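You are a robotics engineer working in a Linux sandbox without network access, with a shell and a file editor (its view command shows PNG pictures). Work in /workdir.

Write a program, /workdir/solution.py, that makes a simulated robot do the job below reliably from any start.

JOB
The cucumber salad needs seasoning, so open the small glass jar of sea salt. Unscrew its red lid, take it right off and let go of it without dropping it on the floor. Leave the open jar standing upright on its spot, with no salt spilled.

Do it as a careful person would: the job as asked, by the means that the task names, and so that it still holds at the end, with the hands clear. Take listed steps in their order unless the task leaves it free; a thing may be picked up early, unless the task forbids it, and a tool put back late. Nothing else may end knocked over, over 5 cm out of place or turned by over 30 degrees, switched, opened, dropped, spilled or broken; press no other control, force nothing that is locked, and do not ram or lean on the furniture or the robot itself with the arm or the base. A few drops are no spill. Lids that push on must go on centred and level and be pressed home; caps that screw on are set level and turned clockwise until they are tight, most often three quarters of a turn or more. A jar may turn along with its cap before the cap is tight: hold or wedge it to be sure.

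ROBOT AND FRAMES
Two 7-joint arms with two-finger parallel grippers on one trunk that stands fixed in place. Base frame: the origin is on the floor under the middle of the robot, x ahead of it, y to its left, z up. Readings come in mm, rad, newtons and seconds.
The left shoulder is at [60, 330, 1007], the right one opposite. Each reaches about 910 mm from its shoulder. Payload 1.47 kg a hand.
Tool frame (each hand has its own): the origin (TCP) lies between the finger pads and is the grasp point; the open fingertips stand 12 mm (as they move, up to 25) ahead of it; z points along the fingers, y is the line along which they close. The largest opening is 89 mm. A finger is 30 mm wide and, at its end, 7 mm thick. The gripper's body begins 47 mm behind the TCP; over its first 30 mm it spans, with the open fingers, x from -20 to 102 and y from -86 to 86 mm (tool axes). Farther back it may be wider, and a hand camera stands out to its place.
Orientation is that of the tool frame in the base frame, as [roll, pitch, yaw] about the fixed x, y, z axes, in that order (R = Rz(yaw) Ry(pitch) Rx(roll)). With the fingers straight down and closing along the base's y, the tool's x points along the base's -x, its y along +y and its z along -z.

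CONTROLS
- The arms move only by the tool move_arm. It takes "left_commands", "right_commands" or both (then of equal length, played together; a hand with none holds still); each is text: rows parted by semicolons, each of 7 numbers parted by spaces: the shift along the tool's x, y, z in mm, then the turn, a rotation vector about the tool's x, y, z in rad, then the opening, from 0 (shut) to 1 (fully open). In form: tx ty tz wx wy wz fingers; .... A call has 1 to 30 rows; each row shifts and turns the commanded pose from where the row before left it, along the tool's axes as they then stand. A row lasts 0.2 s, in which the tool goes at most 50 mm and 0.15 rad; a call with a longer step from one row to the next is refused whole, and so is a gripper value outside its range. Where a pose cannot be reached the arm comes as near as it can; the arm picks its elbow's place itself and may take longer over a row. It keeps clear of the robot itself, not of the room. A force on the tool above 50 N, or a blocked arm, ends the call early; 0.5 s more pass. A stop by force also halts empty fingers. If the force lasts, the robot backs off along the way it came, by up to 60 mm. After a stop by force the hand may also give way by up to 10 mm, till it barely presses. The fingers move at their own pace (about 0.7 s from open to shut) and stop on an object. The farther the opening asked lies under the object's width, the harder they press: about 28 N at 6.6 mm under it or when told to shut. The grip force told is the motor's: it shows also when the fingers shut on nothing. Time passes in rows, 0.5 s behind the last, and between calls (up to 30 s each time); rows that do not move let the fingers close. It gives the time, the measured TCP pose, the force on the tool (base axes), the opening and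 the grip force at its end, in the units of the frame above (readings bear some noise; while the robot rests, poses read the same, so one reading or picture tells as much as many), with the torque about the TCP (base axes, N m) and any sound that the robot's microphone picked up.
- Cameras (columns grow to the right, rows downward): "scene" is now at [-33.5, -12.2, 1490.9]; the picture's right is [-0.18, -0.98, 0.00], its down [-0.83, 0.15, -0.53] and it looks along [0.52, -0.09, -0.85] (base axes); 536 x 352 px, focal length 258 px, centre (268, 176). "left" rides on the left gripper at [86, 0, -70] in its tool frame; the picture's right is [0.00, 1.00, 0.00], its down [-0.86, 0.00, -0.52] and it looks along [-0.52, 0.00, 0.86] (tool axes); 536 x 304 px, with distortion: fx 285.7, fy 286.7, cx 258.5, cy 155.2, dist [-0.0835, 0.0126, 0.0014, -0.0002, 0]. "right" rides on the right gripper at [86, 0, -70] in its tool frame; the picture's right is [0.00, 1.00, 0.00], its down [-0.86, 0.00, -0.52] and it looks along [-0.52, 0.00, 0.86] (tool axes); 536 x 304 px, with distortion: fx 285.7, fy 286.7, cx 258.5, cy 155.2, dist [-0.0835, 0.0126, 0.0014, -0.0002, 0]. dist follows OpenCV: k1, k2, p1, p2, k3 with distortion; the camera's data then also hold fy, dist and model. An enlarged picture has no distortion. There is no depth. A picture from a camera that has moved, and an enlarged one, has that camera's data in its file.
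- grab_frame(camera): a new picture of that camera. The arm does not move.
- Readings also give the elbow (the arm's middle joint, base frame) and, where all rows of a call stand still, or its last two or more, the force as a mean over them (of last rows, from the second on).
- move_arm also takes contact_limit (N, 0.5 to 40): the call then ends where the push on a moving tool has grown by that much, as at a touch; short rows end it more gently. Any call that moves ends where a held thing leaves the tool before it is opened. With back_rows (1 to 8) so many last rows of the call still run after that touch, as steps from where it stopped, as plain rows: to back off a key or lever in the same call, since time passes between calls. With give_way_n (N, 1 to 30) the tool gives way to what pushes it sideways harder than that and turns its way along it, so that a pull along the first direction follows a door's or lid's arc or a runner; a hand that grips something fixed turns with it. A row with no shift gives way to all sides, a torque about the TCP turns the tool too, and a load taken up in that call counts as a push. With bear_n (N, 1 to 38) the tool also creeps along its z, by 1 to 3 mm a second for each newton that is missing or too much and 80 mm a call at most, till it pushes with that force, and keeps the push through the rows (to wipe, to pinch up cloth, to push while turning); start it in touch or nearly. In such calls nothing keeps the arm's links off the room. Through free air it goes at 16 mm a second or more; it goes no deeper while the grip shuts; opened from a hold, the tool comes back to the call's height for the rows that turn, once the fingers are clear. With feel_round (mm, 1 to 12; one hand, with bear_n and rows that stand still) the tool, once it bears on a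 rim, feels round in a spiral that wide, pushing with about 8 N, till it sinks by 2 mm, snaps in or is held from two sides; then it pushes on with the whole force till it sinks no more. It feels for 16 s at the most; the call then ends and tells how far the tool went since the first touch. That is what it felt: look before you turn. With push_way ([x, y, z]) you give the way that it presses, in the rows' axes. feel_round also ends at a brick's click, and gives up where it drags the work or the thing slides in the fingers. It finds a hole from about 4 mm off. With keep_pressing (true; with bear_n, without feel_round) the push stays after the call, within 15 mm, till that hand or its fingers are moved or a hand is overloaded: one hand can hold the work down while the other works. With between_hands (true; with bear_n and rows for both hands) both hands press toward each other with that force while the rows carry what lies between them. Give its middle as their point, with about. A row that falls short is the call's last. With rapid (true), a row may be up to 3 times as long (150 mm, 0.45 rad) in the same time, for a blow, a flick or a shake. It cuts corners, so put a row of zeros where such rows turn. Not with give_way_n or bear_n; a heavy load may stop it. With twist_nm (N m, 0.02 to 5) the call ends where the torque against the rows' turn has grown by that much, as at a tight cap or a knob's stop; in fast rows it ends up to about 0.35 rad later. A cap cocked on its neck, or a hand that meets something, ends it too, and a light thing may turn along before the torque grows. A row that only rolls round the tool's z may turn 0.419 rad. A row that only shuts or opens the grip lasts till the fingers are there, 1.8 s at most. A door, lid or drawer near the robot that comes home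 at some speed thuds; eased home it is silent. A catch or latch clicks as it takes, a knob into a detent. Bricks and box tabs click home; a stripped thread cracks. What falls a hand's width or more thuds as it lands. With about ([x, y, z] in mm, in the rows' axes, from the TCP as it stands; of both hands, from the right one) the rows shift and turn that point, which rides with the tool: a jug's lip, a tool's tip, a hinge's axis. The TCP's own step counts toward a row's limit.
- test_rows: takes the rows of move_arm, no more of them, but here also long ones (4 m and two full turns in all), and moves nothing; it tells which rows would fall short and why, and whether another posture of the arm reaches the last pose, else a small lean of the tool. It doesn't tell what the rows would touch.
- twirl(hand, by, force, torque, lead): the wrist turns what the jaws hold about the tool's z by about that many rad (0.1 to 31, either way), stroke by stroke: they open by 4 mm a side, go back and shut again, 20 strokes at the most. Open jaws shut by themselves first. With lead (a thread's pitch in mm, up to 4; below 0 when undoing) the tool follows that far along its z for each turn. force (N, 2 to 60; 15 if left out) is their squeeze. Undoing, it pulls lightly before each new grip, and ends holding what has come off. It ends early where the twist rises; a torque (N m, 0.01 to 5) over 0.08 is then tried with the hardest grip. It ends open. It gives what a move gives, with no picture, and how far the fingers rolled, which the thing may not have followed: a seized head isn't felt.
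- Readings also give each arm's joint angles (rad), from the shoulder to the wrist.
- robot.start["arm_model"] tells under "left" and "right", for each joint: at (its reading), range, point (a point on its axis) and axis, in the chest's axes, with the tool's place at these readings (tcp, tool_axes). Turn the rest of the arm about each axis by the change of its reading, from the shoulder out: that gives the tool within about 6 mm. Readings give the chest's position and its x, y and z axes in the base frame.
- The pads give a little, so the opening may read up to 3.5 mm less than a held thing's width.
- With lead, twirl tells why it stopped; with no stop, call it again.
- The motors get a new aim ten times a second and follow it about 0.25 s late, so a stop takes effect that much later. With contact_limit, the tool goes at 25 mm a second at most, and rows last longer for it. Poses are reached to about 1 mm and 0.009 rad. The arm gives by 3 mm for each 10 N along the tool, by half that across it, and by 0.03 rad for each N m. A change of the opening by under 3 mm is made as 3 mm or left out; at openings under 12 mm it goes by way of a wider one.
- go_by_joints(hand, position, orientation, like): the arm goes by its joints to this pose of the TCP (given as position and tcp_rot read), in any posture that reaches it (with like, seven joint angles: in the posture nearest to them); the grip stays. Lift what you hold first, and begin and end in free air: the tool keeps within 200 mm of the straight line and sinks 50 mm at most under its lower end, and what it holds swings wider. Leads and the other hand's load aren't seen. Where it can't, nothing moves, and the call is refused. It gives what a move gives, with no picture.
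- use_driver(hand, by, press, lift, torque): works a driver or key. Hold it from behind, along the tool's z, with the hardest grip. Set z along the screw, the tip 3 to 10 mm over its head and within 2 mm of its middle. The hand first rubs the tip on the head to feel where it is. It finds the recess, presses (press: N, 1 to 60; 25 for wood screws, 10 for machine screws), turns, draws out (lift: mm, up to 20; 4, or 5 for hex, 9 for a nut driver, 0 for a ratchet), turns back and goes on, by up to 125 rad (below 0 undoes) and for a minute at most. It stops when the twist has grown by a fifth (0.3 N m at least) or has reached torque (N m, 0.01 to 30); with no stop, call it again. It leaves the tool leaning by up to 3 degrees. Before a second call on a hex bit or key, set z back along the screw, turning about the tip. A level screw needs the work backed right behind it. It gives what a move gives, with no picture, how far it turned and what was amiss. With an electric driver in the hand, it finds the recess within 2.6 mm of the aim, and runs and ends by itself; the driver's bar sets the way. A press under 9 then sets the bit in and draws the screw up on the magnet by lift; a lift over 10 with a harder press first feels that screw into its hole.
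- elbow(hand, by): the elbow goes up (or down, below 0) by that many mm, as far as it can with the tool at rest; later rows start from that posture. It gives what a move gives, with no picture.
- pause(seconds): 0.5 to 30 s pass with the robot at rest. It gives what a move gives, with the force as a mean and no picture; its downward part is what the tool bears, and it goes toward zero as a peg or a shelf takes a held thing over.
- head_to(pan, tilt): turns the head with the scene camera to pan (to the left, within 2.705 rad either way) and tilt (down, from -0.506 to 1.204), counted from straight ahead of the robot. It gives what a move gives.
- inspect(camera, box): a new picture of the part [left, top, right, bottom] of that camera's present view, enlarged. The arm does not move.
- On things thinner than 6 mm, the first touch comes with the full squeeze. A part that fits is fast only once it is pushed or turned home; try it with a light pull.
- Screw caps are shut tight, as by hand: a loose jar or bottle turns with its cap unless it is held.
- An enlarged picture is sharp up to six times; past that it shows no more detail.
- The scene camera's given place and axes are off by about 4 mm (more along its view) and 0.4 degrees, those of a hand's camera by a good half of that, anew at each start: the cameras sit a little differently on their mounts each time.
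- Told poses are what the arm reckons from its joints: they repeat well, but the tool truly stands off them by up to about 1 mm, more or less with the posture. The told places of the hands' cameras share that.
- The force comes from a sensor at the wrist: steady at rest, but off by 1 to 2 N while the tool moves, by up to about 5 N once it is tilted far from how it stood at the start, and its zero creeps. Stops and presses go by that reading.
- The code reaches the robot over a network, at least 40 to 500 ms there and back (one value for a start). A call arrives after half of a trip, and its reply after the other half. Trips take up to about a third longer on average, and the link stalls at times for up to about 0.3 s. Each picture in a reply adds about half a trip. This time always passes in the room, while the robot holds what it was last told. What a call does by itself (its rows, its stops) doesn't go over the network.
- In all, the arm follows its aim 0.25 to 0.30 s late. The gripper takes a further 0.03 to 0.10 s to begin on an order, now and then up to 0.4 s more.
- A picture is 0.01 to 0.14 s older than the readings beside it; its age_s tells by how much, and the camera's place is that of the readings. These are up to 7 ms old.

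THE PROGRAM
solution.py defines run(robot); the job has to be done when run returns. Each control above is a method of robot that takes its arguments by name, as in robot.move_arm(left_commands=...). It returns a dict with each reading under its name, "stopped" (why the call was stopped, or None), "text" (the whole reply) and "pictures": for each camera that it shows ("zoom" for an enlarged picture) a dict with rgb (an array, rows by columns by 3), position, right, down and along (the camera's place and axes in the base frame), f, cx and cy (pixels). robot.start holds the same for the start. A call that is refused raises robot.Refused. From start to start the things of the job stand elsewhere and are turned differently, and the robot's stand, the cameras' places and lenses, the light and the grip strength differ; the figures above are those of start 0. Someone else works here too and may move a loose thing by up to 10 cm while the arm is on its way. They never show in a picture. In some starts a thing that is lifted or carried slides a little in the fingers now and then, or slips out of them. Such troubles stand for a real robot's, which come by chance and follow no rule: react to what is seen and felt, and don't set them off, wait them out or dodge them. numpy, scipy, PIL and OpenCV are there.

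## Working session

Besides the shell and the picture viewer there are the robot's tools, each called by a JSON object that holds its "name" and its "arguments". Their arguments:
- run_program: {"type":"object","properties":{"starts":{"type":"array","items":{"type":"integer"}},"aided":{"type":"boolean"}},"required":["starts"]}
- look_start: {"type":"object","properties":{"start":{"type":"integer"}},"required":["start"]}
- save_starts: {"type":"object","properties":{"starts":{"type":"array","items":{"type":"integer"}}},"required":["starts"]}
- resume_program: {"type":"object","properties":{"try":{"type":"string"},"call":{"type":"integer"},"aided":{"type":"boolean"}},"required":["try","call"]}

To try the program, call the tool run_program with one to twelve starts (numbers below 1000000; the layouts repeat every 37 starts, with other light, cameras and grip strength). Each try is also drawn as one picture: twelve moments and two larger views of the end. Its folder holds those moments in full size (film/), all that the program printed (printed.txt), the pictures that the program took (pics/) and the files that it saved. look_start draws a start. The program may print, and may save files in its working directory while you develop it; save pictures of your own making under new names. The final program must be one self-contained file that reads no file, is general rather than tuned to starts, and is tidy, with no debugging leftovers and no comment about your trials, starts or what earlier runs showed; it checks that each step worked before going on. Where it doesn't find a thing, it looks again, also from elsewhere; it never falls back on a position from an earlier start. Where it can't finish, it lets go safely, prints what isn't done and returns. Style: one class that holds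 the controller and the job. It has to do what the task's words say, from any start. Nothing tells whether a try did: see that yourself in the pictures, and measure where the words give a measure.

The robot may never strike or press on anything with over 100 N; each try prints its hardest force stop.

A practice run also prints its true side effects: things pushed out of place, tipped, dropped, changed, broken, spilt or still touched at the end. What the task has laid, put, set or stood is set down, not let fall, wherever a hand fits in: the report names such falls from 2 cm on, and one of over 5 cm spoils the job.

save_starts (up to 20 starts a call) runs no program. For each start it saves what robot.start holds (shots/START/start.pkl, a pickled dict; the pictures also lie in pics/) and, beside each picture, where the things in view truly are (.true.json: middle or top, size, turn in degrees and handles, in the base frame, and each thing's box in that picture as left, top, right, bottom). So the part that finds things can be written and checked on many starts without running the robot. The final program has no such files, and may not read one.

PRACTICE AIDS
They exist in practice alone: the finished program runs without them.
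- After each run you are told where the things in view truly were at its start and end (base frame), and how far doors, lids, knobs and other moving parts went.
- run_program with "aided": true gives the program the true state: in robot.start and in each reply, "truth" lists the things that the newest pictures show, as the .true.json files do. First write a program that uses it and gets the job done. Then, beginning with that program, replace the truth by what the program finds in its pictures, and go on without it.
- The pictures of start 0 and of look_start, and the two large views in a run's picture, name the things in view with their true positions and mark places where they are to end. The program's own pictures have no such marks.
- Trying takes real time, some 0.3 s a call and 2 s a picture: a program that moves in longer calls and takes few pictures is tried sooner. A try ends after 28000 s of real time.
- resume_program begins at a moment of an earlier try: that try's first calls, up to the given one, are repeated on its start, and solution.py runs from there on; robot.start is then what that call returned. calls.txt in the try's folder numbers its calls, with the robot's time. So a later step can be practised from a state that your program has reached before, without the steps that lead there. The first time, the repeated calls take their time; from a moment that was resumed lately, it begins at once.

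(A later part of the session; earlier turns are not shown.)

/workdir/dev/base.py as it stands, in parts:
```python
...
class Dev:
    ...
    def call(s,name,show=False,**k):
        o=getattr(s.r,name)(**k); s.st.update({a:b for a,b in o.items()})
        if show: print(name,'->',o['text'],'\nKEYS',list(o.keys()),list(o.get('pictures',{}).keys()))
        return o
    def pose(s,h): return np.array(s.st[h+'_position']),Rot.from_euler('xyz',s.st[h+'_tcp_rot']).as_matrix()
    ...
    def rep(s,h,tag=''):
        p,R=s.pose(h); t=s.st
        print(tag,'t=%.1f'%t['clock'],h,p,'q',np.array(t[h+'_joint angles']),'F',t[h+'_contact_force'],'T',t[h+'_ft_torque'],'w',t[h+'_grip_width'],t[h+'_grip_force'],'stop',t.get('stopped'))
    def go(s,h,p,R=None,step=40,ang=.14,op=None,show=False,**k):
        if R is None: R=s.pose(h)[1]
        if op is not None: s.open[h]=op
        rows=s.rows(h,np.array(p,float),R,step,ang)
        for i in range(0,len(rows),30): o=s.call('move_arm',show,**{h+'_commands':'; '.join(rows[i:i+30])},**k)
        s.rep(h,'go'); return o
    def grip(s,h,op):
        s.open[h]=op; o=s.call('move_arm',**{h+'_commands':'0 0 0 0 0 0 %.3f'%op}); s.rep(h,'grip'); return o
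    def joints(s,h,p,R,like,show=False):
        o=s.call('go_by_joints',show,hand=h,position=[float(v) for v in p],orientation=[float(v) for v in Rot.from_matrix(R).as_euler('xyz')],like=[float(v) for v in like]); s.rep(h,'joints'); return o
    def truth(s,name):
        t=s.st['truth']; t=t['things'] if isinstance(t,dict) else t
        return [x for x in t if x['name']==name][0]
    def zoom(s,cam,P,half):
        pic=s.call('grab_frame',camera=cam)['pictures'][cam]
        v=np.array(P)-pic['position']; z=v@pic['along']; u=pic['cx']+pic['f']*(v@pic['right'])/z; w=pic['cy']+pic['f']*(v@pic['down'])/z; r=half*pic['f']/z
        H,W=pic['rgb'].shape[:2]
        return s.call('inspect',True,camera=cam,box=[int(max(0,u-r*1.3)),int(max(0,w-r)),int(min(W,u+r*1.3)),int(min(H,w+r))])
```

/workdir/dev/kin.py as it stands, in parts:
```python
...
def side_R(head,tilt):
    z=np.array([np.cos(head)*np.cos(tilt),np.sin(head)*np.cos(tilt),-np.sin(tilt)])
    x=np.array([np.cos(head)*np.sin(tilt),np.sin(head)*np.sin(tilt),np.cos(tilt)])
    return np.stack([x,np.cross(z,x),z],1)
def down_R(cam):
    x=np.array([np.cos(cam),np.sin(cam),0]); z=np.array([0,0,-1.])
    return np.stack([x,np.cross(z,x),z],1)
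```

```bash
cd /workdir; cat runs/003_start5/printed.txt | cut -c1-420; cat runs/003_start5/calls.txt | cut -c1-150; ls runs/003_start5/pics runs/003_start5/film
```

```text
[{'name': 'salt jar', 'centre': [472.0, -12.0, 971.0], 'size': [58.0, 58.0, 103.0], 'yaw': -162.0, 'tilt': 0, 'foot_top_z': [920.0, 1023.0]}, {'name': 'red lid', 'centre': [472.0, -12.0, 1019.0], 'size': [51.0, 51.0, 15.0], 'yaw': -162.0, 'tilt': 0, 'foot_top_z': [1011.0, 1026.0]}]
inspect -> 8.19 times; it has an f, cx and cy of its own 
KEYS ['stopped', 'text', '8.19 times; it has an f, cx and cy of its own', 'truth', 'pictures'] ['zoom']
{'stopped': None, 'text': 'every row is in reach', 'every row is in reach': '', 'truth': [{'name': 'salt jar', 'centre': [472.0, -12.0, 971.0], 'size': [58.0, 58.0, 103.0], 'yaw': -162.0, 'tilt': 0, 'foot_top_z': [920.0, 1023.0]}, {'name': 'red lid', 'centre': [472.0, -12.0, 1019.0], 'size': [51.0, 51.0, 15.0], 'yaw': -162.0, 'tilt': 0, 'foot_top_z': [1011.0, 1026.0]}], 'pictures': {}}
{'stopped': None, 'text': 'right hand would fall short: row 1 (row 1: the arm is stretched; short by 359.0 mm and 0.0 rad; no clear posture reaches the last pose from here)', 'right hand would fall short': 'row 1 (row 1: the arm is stretched; short by 359.0 mm and 0.0 rad; no clear posture reaches the last pose from here)', 'truth': [{'name': 'salt jar', 'centre': [472.0, -12.0, 971.0], 'size': [58.0, 58.0, 103.0], '
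go_by_joints -> clock: 3.9
left_position: [369.4, 129.0, 1232.9]
left_tcp_rot: [-3.142, 0.002, -3.141]
left_contact_force: [0.2, 0.0, 0.2]
left_ft_torque: [0.01, 0.02, 0.01]
left_grip_width: 88.8
left_grip_force: 0.1
left_joint angles: [0.995, -0.234, -0.326, 1.489, -0.079, 1.871, -2.489]
left_elbow: [64.0, 354.9, 1304.1]
right_position: [448.3, -125.0, 1101.4]
right_tcp_rot: [3.123, -1.394, 1.38]
right_contact_force: [0.6, -0.4, 0.2]
right_ft_torque: [-0.01, 0.02, 0.09]
right_grip_width: 88.8
right_grip_force: 0.0
right_joint angles: [-0.096, -0.365, 0.044, 2.496, 1.515, 1.356, -2.114]
right_elbow: [5.0, -322.1, 1299.1]
chest position: [-0.0, -0.0, 1007.0]
chest axes: [[1.0, 0.0, 0.0], [0.0, 1.0, 0.0], [0.0, 0.0, 1.0]]
head pan, tilt: [0.164, 0.881] 
KEYS ['stopped', 'text', 'clock', 'left_position', 'left_tcp_rot', 'left_contact_force', 'left_ft_torque', 'left_grip_width', 'left_grip_force', 'left_joint angles', 'left_elbow', 'right_position', 'right_tcp_rot', 'right_contact_force', 'right_ft_torque', 'right_grip_width', 'right_grip_force', 'right_joint angles', 'right_elbow', 'chest position', 'chest axes', 'head pan, tilt', 'truth', 'pictures'] []
joints t=3.9 right [ 448.3 -125.  1101.4] q [-0.1  -0.36  0.04  2.5   1.51  1.36 -2.11] F [0.6, -0.4, 0.2] T [-0.01, 0.02, 0.09] w 88.8 0.0 stop None
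move_arm -> clock: 5.4
left_position: [369.5, 129.1, 1232.9]
left_tcp_rot: [-3.142, 0.002, 3.14]
left_contact_force: [0.3, 0.2, 0.3]
left_ft_torque: [-0.03, 0.03, 0.0]
left_grip_width: 88.8
left_grip_force: 0.2
left_joint angles: [0.995, -0.234, -0.326, 1.489, -0.079, 1.871, -2.489]
left_elbow: [63.9, 356.0, 1303.9]
right_position: [447.5, -123.2, 962.5]
right_tcp_rot: [-3.129, -1.401, 1.351]
right_contact_force: [0.5, -0.2, 0.0]
right_ft_torque: [0.01, 0.02, 0.07]
right_grip_width: 88.8
right_grip_force: 0.1
right_joint angles: [-0.08, -0.052, 0.038, 2.585, 1.611, 1.339, -2.522]
right_elbow: [97.0, -330.9, 1302.1]
right joints allow a turn about the tool's z of: [5.585, -0.524]
chest position: [0.1, -0.0, 1007.0]
chest axes: [[1.0, -0.0001, -0.0001], [0.0001, 1.0, 0.0], [0.0001, 0.0, 1.0]]
head pan, tilt: [0.164, 0.881] 
KEYS ['stopped', 'text', 'clock', 'left_position', 'left_tcp_rot', 'left_contact_force', 'left_ft_torque', 'left_grip_width', 'left_grip_force', 'left_joint angles', 'left_elbow', 'right_position', 'right_tcp_rot', 'right_contact_force', 'right_ft_torque', 'right_grip_width', 'right_grip_force', 'right_joint angles', 'right_elbow', "right joints allow a turn about the tool's z of", 'chest position', 'chest axes', 'he
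go t=5.4 right [ 447.5 -123.2  962.5] q [-0.08 -0.05  0.04  2.58  1.61  1.34 -2.52] F [0.5, -0.2, 0.0] T [0.01, 0.02, 0.07] w 88.8 0.1 stop None
inspect -> 1.51 times; it has an f, cx and cy of its own 
KEYS ['stopped', 'text', '1.51 times; it has an f, cx and cy of its own', 'truth', 'pictures'] ['zoom']
go t=8.0 right [471.5 -17.6 961.2] q [ 0.09  0.06  0.2   2.45  1.87  1.13 -2.53] F [0.3, -0.1, 0.0] T [0.0, 0.02, 0.05] w 88.8 0.1 stop None
grip t=9.8 right [471.5 -17.1 961.8] q [ 0.09  0.06  0.2   2.45  1.87  1.12 -2.53] F [0.2, 0.2, -0.1] T [0.05, 0.03, 0.01] w 57.6 27.5 stop None
inspect -> 2.53 times; it has an f, cx and cy of its own 
KEYS ['stopped', 'text', '2.53 times; it has an f, cx and cy of its own', 'truth', 'pictures'] ['zoom']
go t=12.6 left [ 472.7  -12.4 1129.6] q [ 0.95  0.26 -0.33  1.26  0.09  1.63 -2.72] F [0.1, 0.2, -0.1] T [-0.03, 0.01, 0.01] w 88.8 0.0 stop None
inspect -> 1.47 times; it has an f, cx and cy of its own 
KEYS ['stopped', 'text', '1.47 times; it has an f, cx and cy of its own', 'truth', 'pictures'] ['zoom']
inspect -> 1.16 times; it has an f, cx and cy of its own 
KEYS ['stopped', 'text', '1.16 times; it has an f, cx and cy of its own', 'truth', 'pictures'] ['zoom']
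go t=16.1 left [ 473.3   -9.7 1038.4] q [ 0.95  0.19 -0.3   1.61  0.07  1.34 -2.71] F [0.7, 4.1, 4.7] T [-0.36, 0.12, -0.01] w 88.8 0.1 stop None
inspect -> 3.52 times; it has an f, cx and cy of its own 
KEYS ['stopped', 'text', '3.52 times; it has an f, cx and cy of its own', 'truth', 'pictures'] ['zoom']
inspect -> 0.92 times; it has an f, cx and cy of its own 
KEYS ['stopped', 'text', '0.92 times; it has an f, cx and cy of its own', 'truth', 'pictures'] ['zoom']
-60 every row is in reach
-30 every row is in reach
30 every row is in reach
60 every row is in reach
90 left hand would fall short: row 1 (row 1: joint 7 at its end (1 is at the shoulder); short by 0.0 mm and 0.419 rad; another posture of the arm reaches the last pose)
grip t=20.4 left [ 471.2  -11.7 1035.6] q [ 0.95  0.2  -0.29  1.61  0.07  1.34 -2.7 ] F [-1.4, -0.1, 0.3] T [-0.27, 0.12, 0.0] w 49.9 27.4 stop None
inspect -> 5.25 times; it has an f, cx and cy of its own 
KEYS ['stopped', 'text', '5.25 times; it has an f, cx and cy of its own', 'truth', 'pictures'] ['zoom']
[{'name': 'salt jar', 'centre': [473.0, -12.0, 972.0], 'size': [58.0, 58.0, 103.0], 'yaw': -163.0, 'tilt': 0, 'foot_top_z': [920.0, 1023.0]}, {'name': 'red lid', 'centre': [473.0, -12.0, 1019.0], 'size': [51.0, 51.0, 15.0], 'yaw': -163.0, 'tilt': 0, 'foot_top_z': [1011.0, 1027.0]}, {'name': 'top end island unit drawer', 'centre': [607.0, -160.0, 788.0], 'handles': [[362.0, -160.0, 806.0]], 'moves': 'slides', 'axis': 
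1 0.1 s grab_frame
2 0.5 s inspect
3 0.8 s test_rows
4 1.0 s test_rows
5 3.9 s go_by_joints
6 5.4 s move_arm
7 5.6 s grab_frame
8 6.0 s inspect
9 8.0 s move_arm
10 9.8 s move_arm
11 10.1 s grab_frame
12 10.4 s inspect
13 12.6 s move_arm
14 12.8 s grab_frame
15 13.2 s inspect
16 13.5 s grab_frame
17 13.8 s inspect
18 16.1 s move_arm
19 16.3 s grab_frame
20 16.6 s inspect
21 17.0 s grab_frame
22 17.3 s inspect
23 17.6 s test_rows
24 17.9 s test_rows
25 18.1 s test_rows
26 18.3 s test_rows
27 18.5 s test_rows
28 20.4 s move_arm
29 20.6 s grab_frame
30 20.9 s inspect
31 21.3 s grab_frame
32 21.6 s grab_frame
runs/003_start5/film:
00_0s.png
01_0s.png
02_0s.png
03_5s.png
04_10s.png
05_10s.png
06_16s.png
07_16s.png
08_16s.png
09_21s.png
10_21s.png
11_22s.png

runs/003_start5/pics:
000_left.json
000_left.png
000_right.json
000_right.png
000_scene.json
000_scene.png
001_scene.json
001_scene.png
002_zoom.json
002_zoom.png
008_right.json
008_right.png
009_zoom.json
009_zoom.png
012_scene.json
012_scene.png
013_zoom.json
013_zoom.png
015_left.json
015_left.png
016_zoom.json
016_zoom.png
017_left.json
017_left.png
018_zoom.json
018_zoom.png
021_scene.json
021_scene.png
022_zoom.json
022_zoom.png
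023_right.json
023_right.png
024_zoom.json
024_zoom.png
031_scene.json
031_scene.png
032_zoom.json
032_zoom.png
033_right.json
033_right.png
034_left.json
034_left.png
```

View /workdir/runs/003_start5/film.png

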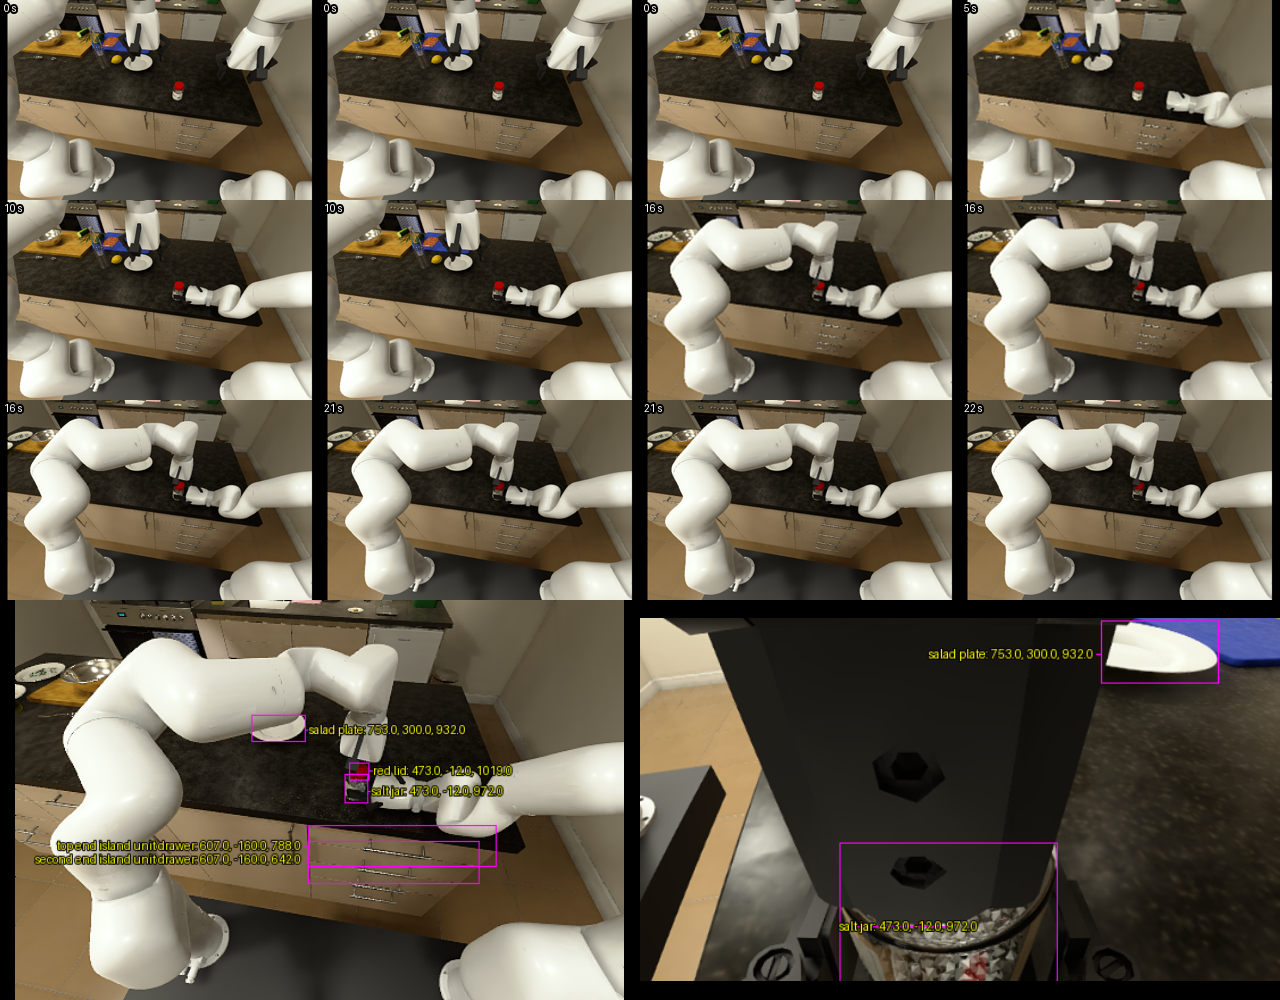

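```bash
cd /workdir; cat > dev/mont.py <<'E'
import sys,cv2,numpy as np,glob
run=sys.argv[1]; n=int(sys.argv[2]); names=sys.argv[3:]
ims=[]
for nm in names:
    for f in sorted(glob.glob(f'/workdir/runs/{run}/pics/{nm}*.png')):
        im=cv2.imread(f); W,H=536,380
        k=min(W/im.shape[1],H/im.shape[0]); im=cv2.resize(im,None,fx=k,fy=k,interpolation=cv2.INTER_AREA)
        o=np.zeros((H,W,3),'u1'); o[:im.shape[0],:im.shape[1]]=im[:H,:W]
        o=(255*(o/255.)**0.75).astype('u1')
        cv2.putText(o,f.split('/')[-1][:-4],(5,20),0,0.6,(0,255,255),2); ims.append(o)
while len(ims)%n: ims.append(np.zeros_like(ims[0]))
cv2.imwrite('/workdir/dev/m.png',np.vstack([np.hstack(ims[i:i+n]) for i in range(0,len(ims),n)]))
E
python3 dev/mont.py 003_start5 3 002 008 009 013 015 016 017 018 022 032 033 034; python3 -c "
import cv2; print(cv2.imread('/workdir/runs/003_start5/pics/002_zoom.png').shape)"; cat runs/003_start5/pics/009_zoom.json
```

```text
(352, 536, 3)
{"position": [435.8, -176.7, 1059.8], "right": [0.9782, -0.2076, -0.0027], "down": [-0.1384, -0.6417, -0.7543], "along": [0.1549, 0.7383, -0.6565], "f": 431.1, "cx": 264.5, "cy": 245.2, "age_s": 0.037}
```

View /workdir/dev/m.png

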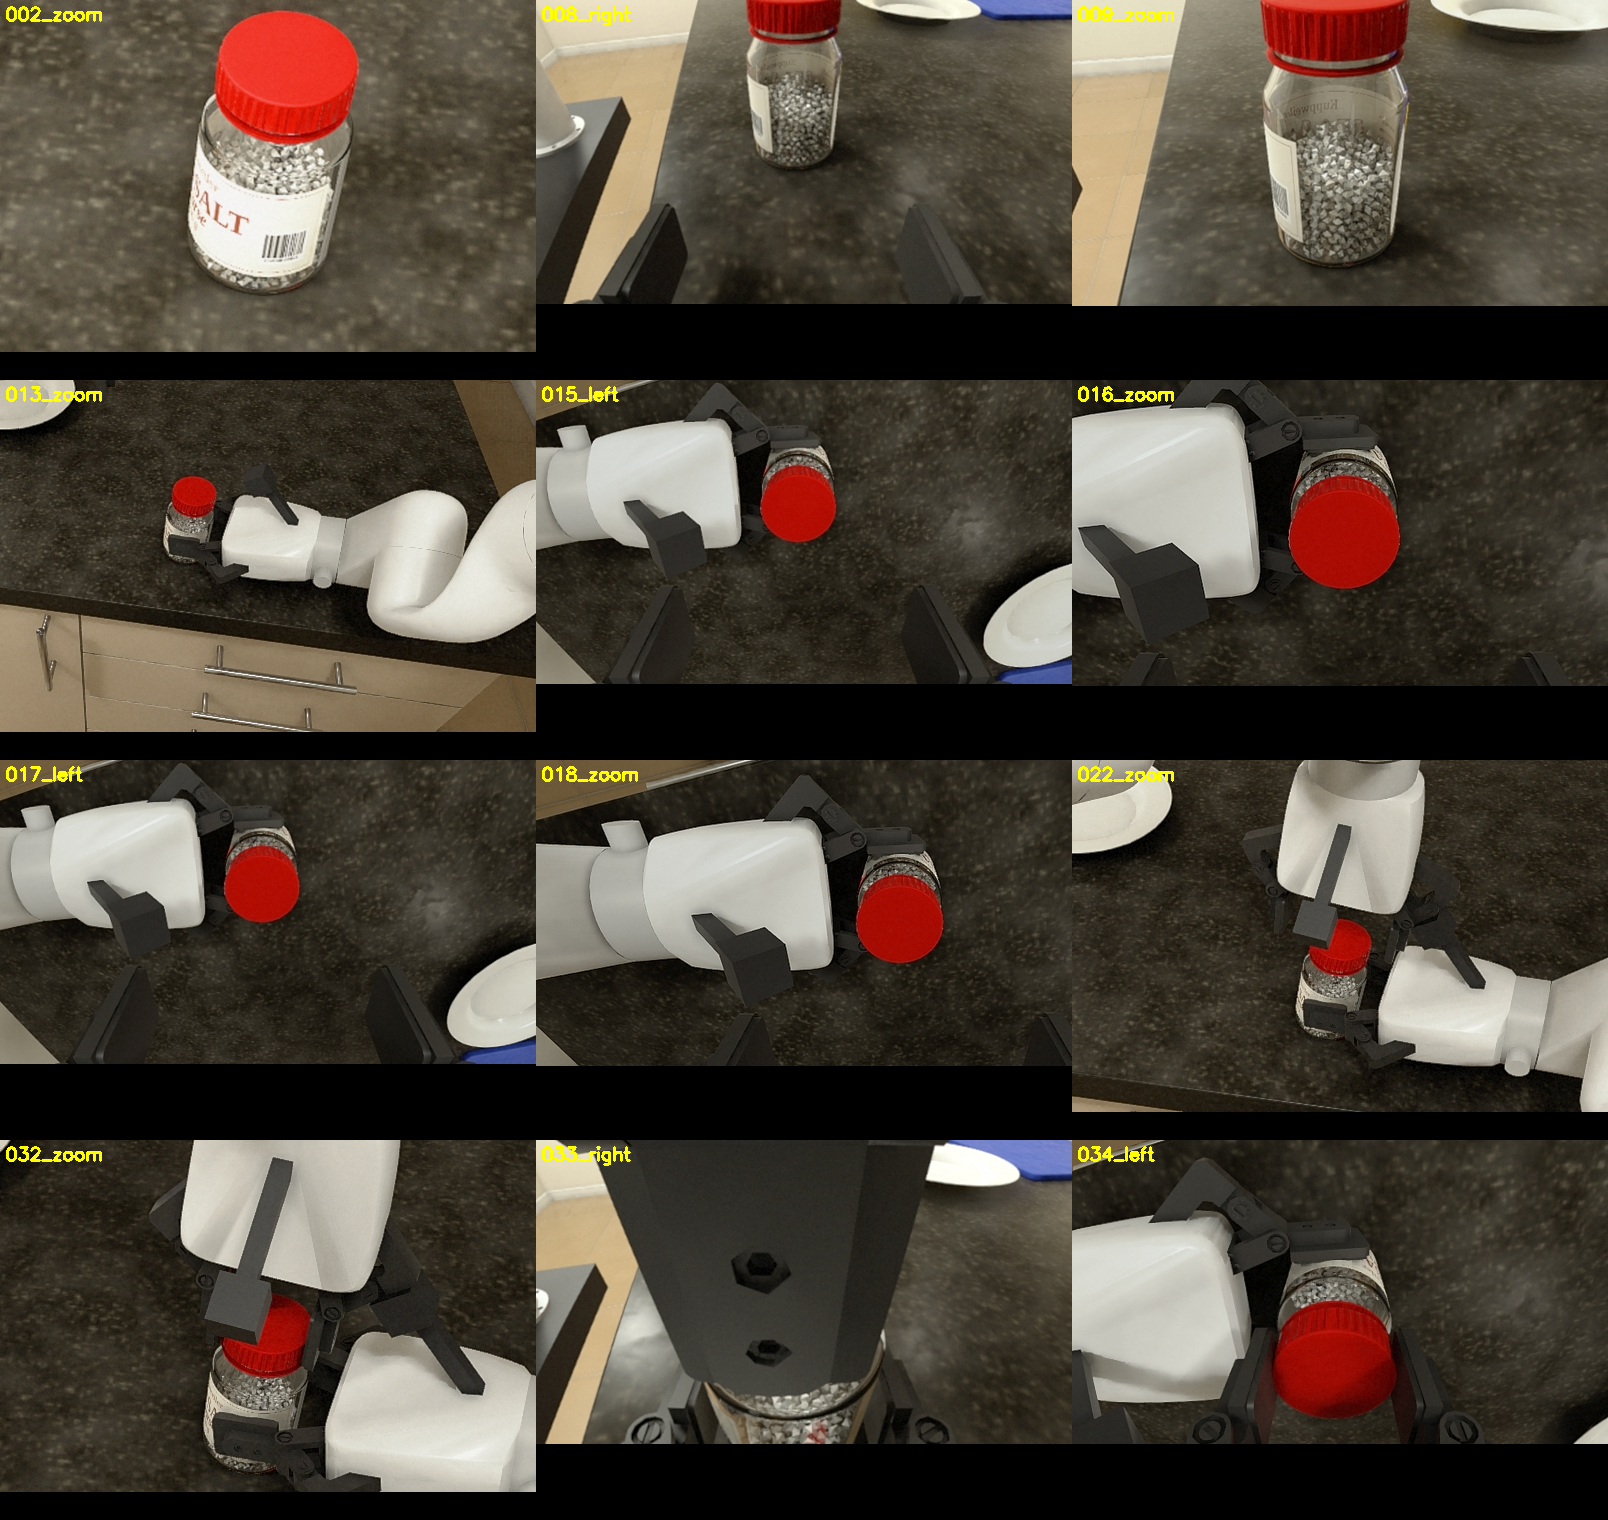

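```bash
cd /workdir; cat > dev/e2.py <<'E'
def tr(d,cam='scene'):
    j=d.truth('salt jar'); l=d.truth('red lid'); print('     jar',j['centre'],j['yaw'],j['tilt'],'lid',l['centre'],l['yaw'],l['tilt'],l['foot_top_z'], 'holdF',d.st['right_contact_force'],d.st['right_ft_torque'])
def run(robot):
    d=Dev(robot)
    c=np.array(d.truth('salt jar')['centre'])
    head=np.radians(72); R=side_R(head,np.radians(8)); dirn=np.array([np.cos(head),np.sin(head),0])
    p=np.r_[c[:2],962.]-dirn*6
    pre=p-dirn*110+[0,0,140]
    d.joints('right',pre,R,[0.29,0.06,0.01,2.45,1.9,1.13,-2.54])
    d.go('right',p-dirn*110,R)
    d.go('right',p,R,step=20)
    d.grip('right',0.)
    Rt=down_R(head-np.radians(40))
    d.joints('left',np.r_[c[:2],1140],Rt,[0.95,0.26,-0.33,1.26,0.09,1.63,1.4])
    d.go('left',np.r_[c[:2],1100],Rt,op=0.72)
    d.call('grab_frame',camera='left')
    d.go('left',np.r_[c[:2],1035],Rt,step=15)
    d.go('left',np.r_[c[:2],1035],Rt,step=15)
    d.zoom('right',c+[0,0,45],40)
    for k in range(7):
        d.grip('left',0.); tr(d)
        if k==0:
            d.zoom('right',c+[0,0,45],40)
            for i in range(7):
                d.call('move_arm',left_commands='0 0 0 0 0 -0.05 0; 0 0 0 0 0 -0.05 0' if i<4 else '0 0 -0.1 0 0 -0.16 0; 0 0 -0.1 0 0 -0.17 0'); d.rep('left'); tr(d)
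        else:
            d.call('move_arm',left_commands='; '.join(['0 0 -0.08 0 0 -0.175 0']*8)); d.rep('left'); tr(d)
        d.call('grab_frame',camera='right')
        p0,_=d.pose('left')
        d.call('move_arm',left_commands='0 0 -1 0 0 0 0; 0 0 -1 0 0 0 0; 0 0 -1 0 0 0 0; 0 0 0 0 0 0 0; 0 0 0 0 0 0 0'); d.rep('left','pull'); tr(d)
        if abs(d.st['left_contact_force'][2])<1.5: break
        d.call('move_arm',left_commands='0 0 3 0 0 0 0'); d.rep('left','back')
        d.grip('left',0.72)
        d.call('move_arm',left_commands='; '.join(['0 0 0 0 0 0.35 0.72']*4)); d.rep('left','return'); tr(d)
    d.go('left',d.pose('left')[0]+[0,0,30],step=5); tr(d)
    d.call('grab_frame',camera='right');d.call('grab_frame',camera='left')
    d.zoom('scene',c+[0,0,70],100)
E
cat dev/kin.py dev/base.py dev/e2.py > solution.py
```

```text
(no output)
```

{"name": "run_program", "arguments": {"starts": [5], "aided": true}}

```text
start 5: the program ran to its end; ended at 63 s after 49 calls; force stops 0; side effects: salt jar is still touched; salt jar/cap is still touched; picture: runs/004_start5/film.png
truly, at the start (base frame, mm): salt jar middle [472.0, -12.0, 971.0], turned -162.0 degrees; red lid middle [472.0, -12.0, 1019.0], turned -162.0 degrees
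truly, at the end (base frame, mm): salt jar middle [472.0, -12.0, 972.0], turned -160.0 degrees; red lid middle [472.0, -13.0, 1055.0], turned 159.0 degrees; top end island unit drawer middle [607.0, -160.0, 788.0], slid to 0.0 (shut 0.0, open 475.0); second end island unit drawer middle [607.0, -160.0, 642.0], slid to 0.0 (shut 0.0, open 475.0); salad plate middle [753.0, 300.0, 932.0], turned -90.0 degrees
truly, parts that move: top end island unit drawer slides from 0 (shut) to 475 (open) mm: 0 at the start, 0 to 0 on the way, 0 at the end; second end island unit drawer slides from 0 (shut) to 475 (open) mm: 0 at the start, 0 to 0 on the way, 0 at the end
 1021.0] -2.0 0 [1013.0, 1029.0] holdF [0.2, 0.8, 1.2] [-0.36, 0.01, 0.0]
 t=47.6 left [ 472.   -12.1 1037. ] q [ 0.91  0.21 -0.24  1.59  0.05  1.36  2.6 ] F [-2.5, -0.3, 0.4] T [-0.03, 0.25, -0.02] w 50.4 27.6 stop None
     jar [472.0, -13.0, 972.0] -160.0 0 lid [472.0, -13.0, 1022.0] 78.0 0 [1014.0, 1029.0] holdF [2.3, 0.4, 1.2] [-0.33, 0.03, 0.05]
pull t=49.7 left [ 472.   -11.9 1037.5] q [ 0.91  0.21 -0.24  1.59  0.05  1.36  2.61] F [-2.8, -0.3, -3.3] T [0.02, 0.18, 0.01] w 50.4 28.2 stop None
     jar [472.0, -12.0, 972.0] -160.0 0 lid [472.0, -12.0, 1022.0] 78.0 0 [1015.0, 1030.0] holdF [2.4, 1.0, 2.4] [-0.12, 0.07, -0.05]
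back t=50.6 left [ 472.1  -11.6 1037.2] q [ 0.91  0.2  -0.24  1.59  0.05  1.36  2.6 ] F [-1.0, 0.7, 0.2] T [-0.09, 0.3, 0.01] w 50.4 27.7 stop None
grip t=51.8 left [ 471.9  -12.8 1037.2] q [ 0.91  0.2  -0.24  1.6   0.04  1.35  2.61] F [0.1, 0.1, -0.5] T [-0.01, 0.01, 0.01] w 63.6 0.0 stop None
return t=53.3 left [ 472.1  -12.1 1037.1] q [ 0.79  0.2  -0.11  1.6   0.02  1.34  1.23] F [-0.2, 0.2, -0.1] T [-0.02, -0.03, 0.02] w 63.6 0.0 stop None
     jar [472.0, -12.0, 972.0] -160.0 0 lid [472.0, -12.0, 1022.0] 78.0 0 [1014.0, 1029.0] holdF [0.4, 1.2, 2.6] [-0.43, 0.09, 0.04]
grip t=54.9 left [ 471.7  -12.4 1037. ] q [ 0.79  0.2  -0.11  1.6   0.02  1.35  1.23] F [-0.6, 0.2, 0.0] T [0.0, -0.02, 0.03] w 50.4 27.7 stop None
     jar [472.0, -12.0, 972.0] -160.0 0 lid [472.0, -12.0, 1022.0] 79.0 0 [1014.0, 1029.0] holdF [0.9, 0.5, 1.3] [-0.33, 0.08, 0.06]
 t=57.2 left [ 471.9  -12.1 1037.6] q [ 0.87  0.2  -0.2   1.6   0.04  1.35  2.62] F [-0.2, 0.0, -0.2] T [-0.03, -0.01, 0.0] w 50.4 27.8 stop None
     jar [472.0, -12.0, 972.0] -160.0 0 lid [472.0, -12.0, 1022.0] 159.0 1 [1015.0, 1030.0] holdF [0.8, 0.8, 1.5] [-0.35, 0.07, 0.08]
pull t=59.3 left [ 472.2  -12.1 1040.3] q [ 0.87  0.2  -0.2   1.59  0.04  1.36  2.62] F [0.1, 0.1, -0.1] T [0.0, 0.01, 0.0] w 50.4 28.2 stop None
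     jar [472.0, -12.0, 972.0] -160.0 0 lid [472.0, -12.0, 1025.0] 159.0 1 [1017.0, 1033.0] holdF [0.5, 0.3, 1.3] [-0.36, 0.06, 0.05]
go t=61.2 left [ 472.3  -12.5 1070.4] q [ 0.86  0.21 -0.2   1.49  0.04  1.44  2.62] F [0.1, 0.2, 0.1] T [-0.02, 0.01, 0.0] w 50.4 27.7 stop None
     jar [472.0, -12.0, 972.0] -160.0 0 lid [472.0, -13.0, 1055.0] 159.0 1 [1048.0, 1063.0] holdF [0.5, 0.4, 1.1] [-0.32, 0.06, 0.1]
inspect -> 5.25 times; it has an f, cx and cy of its own 
KEYS ['stopped', 'text', '5.25 times; it has an f, cx and cy of its own', 'truth', 'pictures'] ['zoom']
```

```bash
cd /workdir; grep -v -e KEYS -e inspect runs/004_start5/printed.txt | cut -c1-220; python3 dev/mont.py 004_start5 3 '0[0-9][1-9]' '0[1-9]0'
```

```text
joints t=2.9 right [ 435.8 -122.5 1101.5] q [ 0.01 -0.49 -0.    2.62  1.62  1.23 -2.11] F [0.5, -0.2, -0.3] T [0.03, 0.01, 0.1] w 88.8 0.0 stop None
go t=4.4 right [ 436.7 -122.1  962.7] q [ 0.02 -0.14 -0.03  2.7   1.75  1.28 -2.56] F [-0.3, 0.3, 1.5] T [-0.12, 0.12, 0.0] w 88.8 0.1 stop None
go t=6.3 right [469.5 -18.  962.6] q [ 0.18  0.01  0.15  2.52  2.04  1.09 -2.6 ] F [-0.3, -1.4, 2.8] T [-0.31, 0.09, 0.02] w 88.8 0.1 stop None
grip t=8.2 right [469.6 -17.4 962.9] q [ 0.18  0.01  0.15  2.52  2.05  1.09 -2.6 ] F [0.1, 0.6, 1.8] T [-0.33, 0.14, 0.02] w 57.1 27.6 stop None
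joints t=13.2 left [ 472.2  -11.7 1140.7] q [ 0.82  0.26 -0.16  1.22  0.04  1.67  1.22] F [0.2, 0.0, 0.0] T [-0.01, 0.02, 0.0] w 88.8 0.2 stop None
go t=14.4 left [ 471.5  -12.5 1099.6] q [ 0.83  0.22 -0.15  1.39  0.03  1.54  1.24] F [0.3, -0.2, 0.2] T [0.03, 0.05, 0.0] w 64.1 0.0 stop None
go t=16.4 left [ 472.   -11.2 1035.1] q [ 0.82  0.2  -0.15  1.61  0.03  1.34  1.22] F [-0.2, 0.0, 0.3] T [0.01, -0.04, 0.0] w 64.1 0.0 stop None
go t=17.4 left [ 472.2  -12.6 1034.1] q [ 0.82  0.2  -0.15  1.6   0.03  1.35  1.24] F [0.1, 0.0, 0.2] T [0.0, 0.01, 0.0] w 64.1 0.0 stop None
grip t=19.7 left [ 472.2  -12.3 1034.3] q [ 0.82  0.2  -0.14  1.6   0.03  1.35  1.24] F [0.5, 1.1, -0.3] T [-0.01, 0.18, -0.03] w 50.9 27.9 stop None
     jar [472.0, -13.0, 972.0] -161.0 0 lid [472.0, -12.0, 1019.0] -161.0 0 [1011.0, 1027.0] holdF [-1.5, 0.3, 3.3] [0.48, -0.32, 0.25]
 t=21.5 left [ 472.2  -12.6 1034.2] q [ 0.83  0.2  -0.15  1.6   0.03  1.35  1.31] F [-1.3, 0.5, 0.2] T [-0.1, 0.12, -0.56] w 50.9 27.6 stop None
     jar [472.0, -13.0, 972.0] -160.0 0 lid [472.0, -13.0, 1019.0] -157.0 0 [1012.0, 1027.0] holdF [1.7, -0.5, 0.4] [0.02, 0.0, 0.59]
 t=22.6 left [ 471.7  -12.3 1034.3] q [ 0.83  0.2  -0.15  1.6   0.03  1.34  1.42] F [-0.6, 0.1, -0.2] T [-0.04, 0.17, -0.51] w 50.9 27.7 stop None
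     jar [472.0, -13.0, 972.0] -160.0 0 lid [472.0, -12.0, 1019.0] -151.0 0 [1012.0, 1027.0] holdF [2.0, -0.5, 0.3] [-0.21, -0.04, 0.66]
 t=23.7 left [ 472.1  -12.3 1034.3] q [ 0.84  0.2  -0.16  1.6   0.03  1.35  1.52] F [-1.5, 0.1, 0.0] T [-0.04, 0.14, -0.34] w 50.9 27.9 stop None
     jar [472.0, -13.0, 972.0] -160.0 0 lid [472.0, -12.0, 1019.0] -145.0 0 [1012.0, 1027.0] holdF [2.8, -0.4, 0.3] [-0.23, -0.08, 0.53]
 t=25.0 left [ 472.3  -12.3 1034.4] q [ 0.84  0.2  -0.17  1.6   0.03  1.35  1.62] F [-1.1, -0.5, 0.0] T [0.02, 0.1, -0.23] w 50.9 27.6 stop None
     jar [472.0, -13.0, 972.0] -160.0 0 lid [472.0, -12.0, 1019.0] -139.0 0 [1012.0, 1027.0] holdF [2.5, -0.7, 1.9] [-0.56, 0.08, 0.39]
 t=26.1 left [ 472.   -12.3 1034.6] q [ 0.86  0.2  -0.19  1.6   0.04  1.35  1.96] F [0.0, -0.1, 0.2] T [0.03, 0.07, 0.0] w 50.9 27.7 stop None
     jar [472.0, -13.0, 972.0] -160.0 0 lid [472.0, -12.0, 1020.0] -120.0 0 [1012.0, 1027.0] holdF [1.9, -0.1, 1.4] [-0.35, 0.01, 0.22]
 t=27.2 left [ 471.7  -12.1 1034.9] q [ 0.88  0.2  -0.21  1.6   0.04  1.35  2.28] F [-0.3, -0.6, -0.1] T [-0.02, 0.14, -0.01] w 50.9 27.5 stop None
     jar [472.0, -12.0, 972.0] -160.0 0 lid [472.0, -12.0, 1020.0] -101.0 0 [1012.0, 1027.0] holdF [2.0, 0.1, 1.5] [-0.37, 0.05, 0.18]
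 t=28.4 left [ 472.   -12.3 1035.1] q [ 0.9   0.21 -0.23  1.59  0.05  1.35  2.61] F [-1.7, -0.3, 0.3] T [-0.04, 0.32, 0.01] w 50.9 27.6 stop None
     jar [472.0, -13.0, 972.0] -161.0 0 lid [472.0, -13.0, 1020.0] -82.0 0 [1012.0, 1028.0] holdF [2.5, 0.2, 1.5] [-0.38, 0.05, 0.1]
pull t=30.4 left [ 472.   -12.1 1036. ] q [ 0.9   0.21 -0.23  1.59  0.04  1.36  2.61] F [-1.4, -1.2, -6.4] T [0.04, 0.19, 0.03] w 50.9 27.7 stop None
     jar [472.0, -12.0, 973.0] -161.0 0 lid [472.0, -12.0, 1021.0] -82.0 0 [1013.0, 1029.0] holdF [1.9, 1.1, 3.2] [-0.11, -0.08, 0.05]
back t=31.4 left [ 472.   -12.2 1035.2] q [ 0.9   0.2  -0.23  1.6   0.05  1.35  2.61] F [-0.4, -0.4, -0.2] T [-0.06, 0.35, 0.01] w 50.9 28.0 stop None
grip t=32.5 left [ 471.9  -12.1 1035.3] q [ 0.9   0.2  -0.23  1.61  0.04  1.34  2.62] F [0.3, 0.2, 0.0] T [-0.03, 0.04, 0.01] w 63.6 0.0 stop None
return t=34.0 left [ 472.1  -13.  1035.7] q [ 0.79  0.2  -0.1   1.59  0.01  1.35  1.23] F [0.1, 0.0, -0.2] T [0.0, 0.01, 0.01] w 63.6 0.0 stop None
     jar [471.0, -12.0, 972.0] -161.0 0 lid [472.0, -12.0, 1020.0] -82.0 0 [1012.0, 1028.0] holdF [0.3, 0.5, 0.4] [0.07, -0.02, 0.11]
grip t=35.7 left [ 471.9  -12.9 1035.7] q [ 0.78  0.2  -0.1   1.59  0.02  1.35  1.23] F [-1.6, 2.0, 2.0] T [-0.32, 0.07, -0.04] w 50.9 27.7 stop None
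     jar [471.0, -13.0, 972.0] -161.0 0 lid [472.0, -13.0, 1020.0] -82.0 0 [1012.0, 1028.0] holdF [2.0, -1.3, -0.1] [0.38, 0.13, 0.1]
 t=38.0 left [ 471.7  -12.6 1036.5] q [ 0.86  0.21 -0.19  1.59  0.04  1.36  2.62] F [-2.6, 0.0, 0.8] T [-0.01, 0.19, -0.01] w 50.9 28.0 stop None
     jar [472.0, -13.0, 972.0] -160.0 0 lid [472.0, -13.0, 1021.0] -2.0 0 [1014.0, 1029.0] holdF [2.7, -0.1, 0.5] [-0.3, 0.07, 0.05]
pull t=40.1 left [ 471.7  -12.3 1037. ] q [ 0.86  0.21 -0.19  1.59  0.04  1.36  2.62] F [-2.4, -0.2, -3.9] T [0.03, 0.15, 0.02] w 50.9 27.4 stop None
     jar [472.0, -12.0, 972.0] -160.0 0 lid [472.0, -13.0, 1022.0] -2.0 0 [1014.0, 1029.0] holdF [2.6, 1.0, 2.4] [-0.12, 0.15, -0.02]
back t=41.0 left [ 471.9  -12.  1036.6] q [ 0.86  0.2  -0.19  1.59  0.04  1.35  2.62] F [-1.5, 0.8, 0.1] T [-0.02, 0.25, 0.01] w 50.9 27.2 stop None
grip t=42.1 left [ 472.4  -12.5 1036.1] q [ 0.86  0.2  -0.19  1.6   0.03  1.35  2.62] F [-0.1, 0.3, 0.0] T [-0.04, -0.02, 0.0] w 63.6 0.1 stop None
return t=43.6 left [ 472.1  -12.6 1035.9] q [ 0.75  0.2  -0.06  1.59  0.01  1.35  1.23] F [0.2, 0.1, -0.1] T [-0.01, 0.03, 0.01] w 63.6 0.1 stop None
     jar [472.0, -12.0, 972.0] -160.0 0 lid [472.0, -12.0, 1021.0] -2.0 0 [1013.0, 1029.0] holdF [1.5, 1.1, 1.6] [-0.37, 0.04, 0.16]
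grip t=45.3 left [ 471.9  -12.3 1036.1] q [ 0.75  0.2  -0.06  1.59  0.01  1.35  1.24] F [-0.2, 0.0, 0.1] T [-0.01, 0.01, 0.01] w 50.4 27.4 stop None
     jar [472.0, -13.0, 972.0] -160.0 0 lid [472.0, -13.0, 1021.0] -2.0 0 [1013.0, 1029.0] holdF [0.2, 0.8, 1.2] [-0.36, 0.01, 0.0]
 t=47.6 left [ 472.   -12.1 1037. ] q [ 0.91  0.21 -0.24  1.59  0.05  1.36  2.6 ] F [-2.5, -0.3, 0.4] T [-0.03, 0.25, -0.02] w 50.4 27.6 stop None
     jar [472.0, -13.0, 972.0] -160.0 0 lid [472.0, -13.0, 1022.0] 78.0 0 [1014.0, 1029.0] holdF [2.3, 0.4, 1.2] [-0.33, 0.03, 0.05]
pull t=49.7 left [ 472.   -11.9 1037.5] q [ 0.91  0.21 -0.24  1.59  0.05  1.36  2.61] F [-2.8, -0.3, -3.3] T [0.02, 0.18, 0.01] w 50.4 28.2 stop None
     jar [472.0, -12.0, 972.0] -160.0 0 lid [472.0, -12.0, 1022.0] 78.0 0 [1015.0, 1030.0] holdF [2.4, 1.0, 2.4] [-0.12, 0.07, -0.05]
back t=50.6 left [ 472.1  -11.6 1037.2] q [ 0.91  0.2  -0.24  1.59  0.05  1.36  2.6 ] F [-1.0, 0.7, 0.2] T [-0.09, 0.3, 0.01] w 50.4 27.7 stop None
grip t=51.8 left [ 471.9  -12.8 1037.2] q [ 0.91  0.2  -0.24  1.6   0.04  1.35  2.61] F [0.1, 0.1, -0.5] T [-0.01, 0.01, 0.01] w 63.6 0.0 stop None
return t=53.3 left [ 472.1  -12.1 1037.1] q [ 0.79  0.2  -0.11  1.6   0.02  1.34  1.23] F [-0.2, 0.2, -0.1] T [-0.02, -0.03, 0.02] w 63.6 0.0 stop None
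     jar [472.0, -12.0, 972.0] -160.0 0 lid [472.0, -12.0, 1022.0] 78.0 0 [1014.0, 1029.0] holdF [0.4, 1.2, 2.6] [-0.43, 0.09, 0.04]
grip t=54.9 left [ 471.7  -12.4 1037. ] q [ 0.79  0.2  -0.11  1.6   0.02  1.35  1.23] F [-0.6, 0.2, 0.0] T [0.0, -0.02, 0.03] w 50.4 27.7 stop None
     jar [472.0, -12.0, 972.0] -160.0 0 lid [472.0, -12.0, 1022.0] 79.0 0 [1014.0, 1029.0] holdF [0.9, 0.5, 1.3] [-0.33, 0.08, 0.06]
 t=57.2 left [ 471.9  -12.1 1037.6] q [ 0.87  0.2  -0.2   1.6   0.04  1.35  2.62] F [-0.2, 0.0, -0.2] T [-0.03, -0.01, 0.0] w 50.4 27.8 stop None
     jar [472.0, -12.0, 972.0] -160.0 0 lid [472.0, -12.0, 1022.0] 159.0 1 [1015.0, 1030.0] holdF [0.8, 0.8, 1.5] [-0.35, 0.07, 0.08]
pull t=59.3 left [ 472.2  -12.1 1040.3] q [ 0.87  0.2  -0.2   1.59  0.04  1.36  2.62] F [0.1, 0.1, -0.1] T [0.0, 0.01, 0.0] w 50.4 28.2 stop None
     jar [472.0, -12.0, 972.0] -160.0 0 lid [472.0, -12.0, 1025.0] 159.0 1 [1017.0, 1033.0] holdF [0.5, 0.3, 1.3] [-0.36, 0.06, 0.05]
go t=61.2 left [ 472.3  -12.5 1070.4] q [ 0.86  0.21 -0.2   1.49  0.04  1.44  2.62] F [0.1, 0.2, 0.1] T [-0.02, 0.01, 0.0] w 50.4 27.7 stop None
     jar [472.0, -12.0, 972.0] -160.0 0 lid [472.0, -13.0, 1055.0] 159.0 1 [1048.0, 1063.0] holdF [0.5, 0.4, 1.1] [-0.32, 0.06, 0.1]
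```

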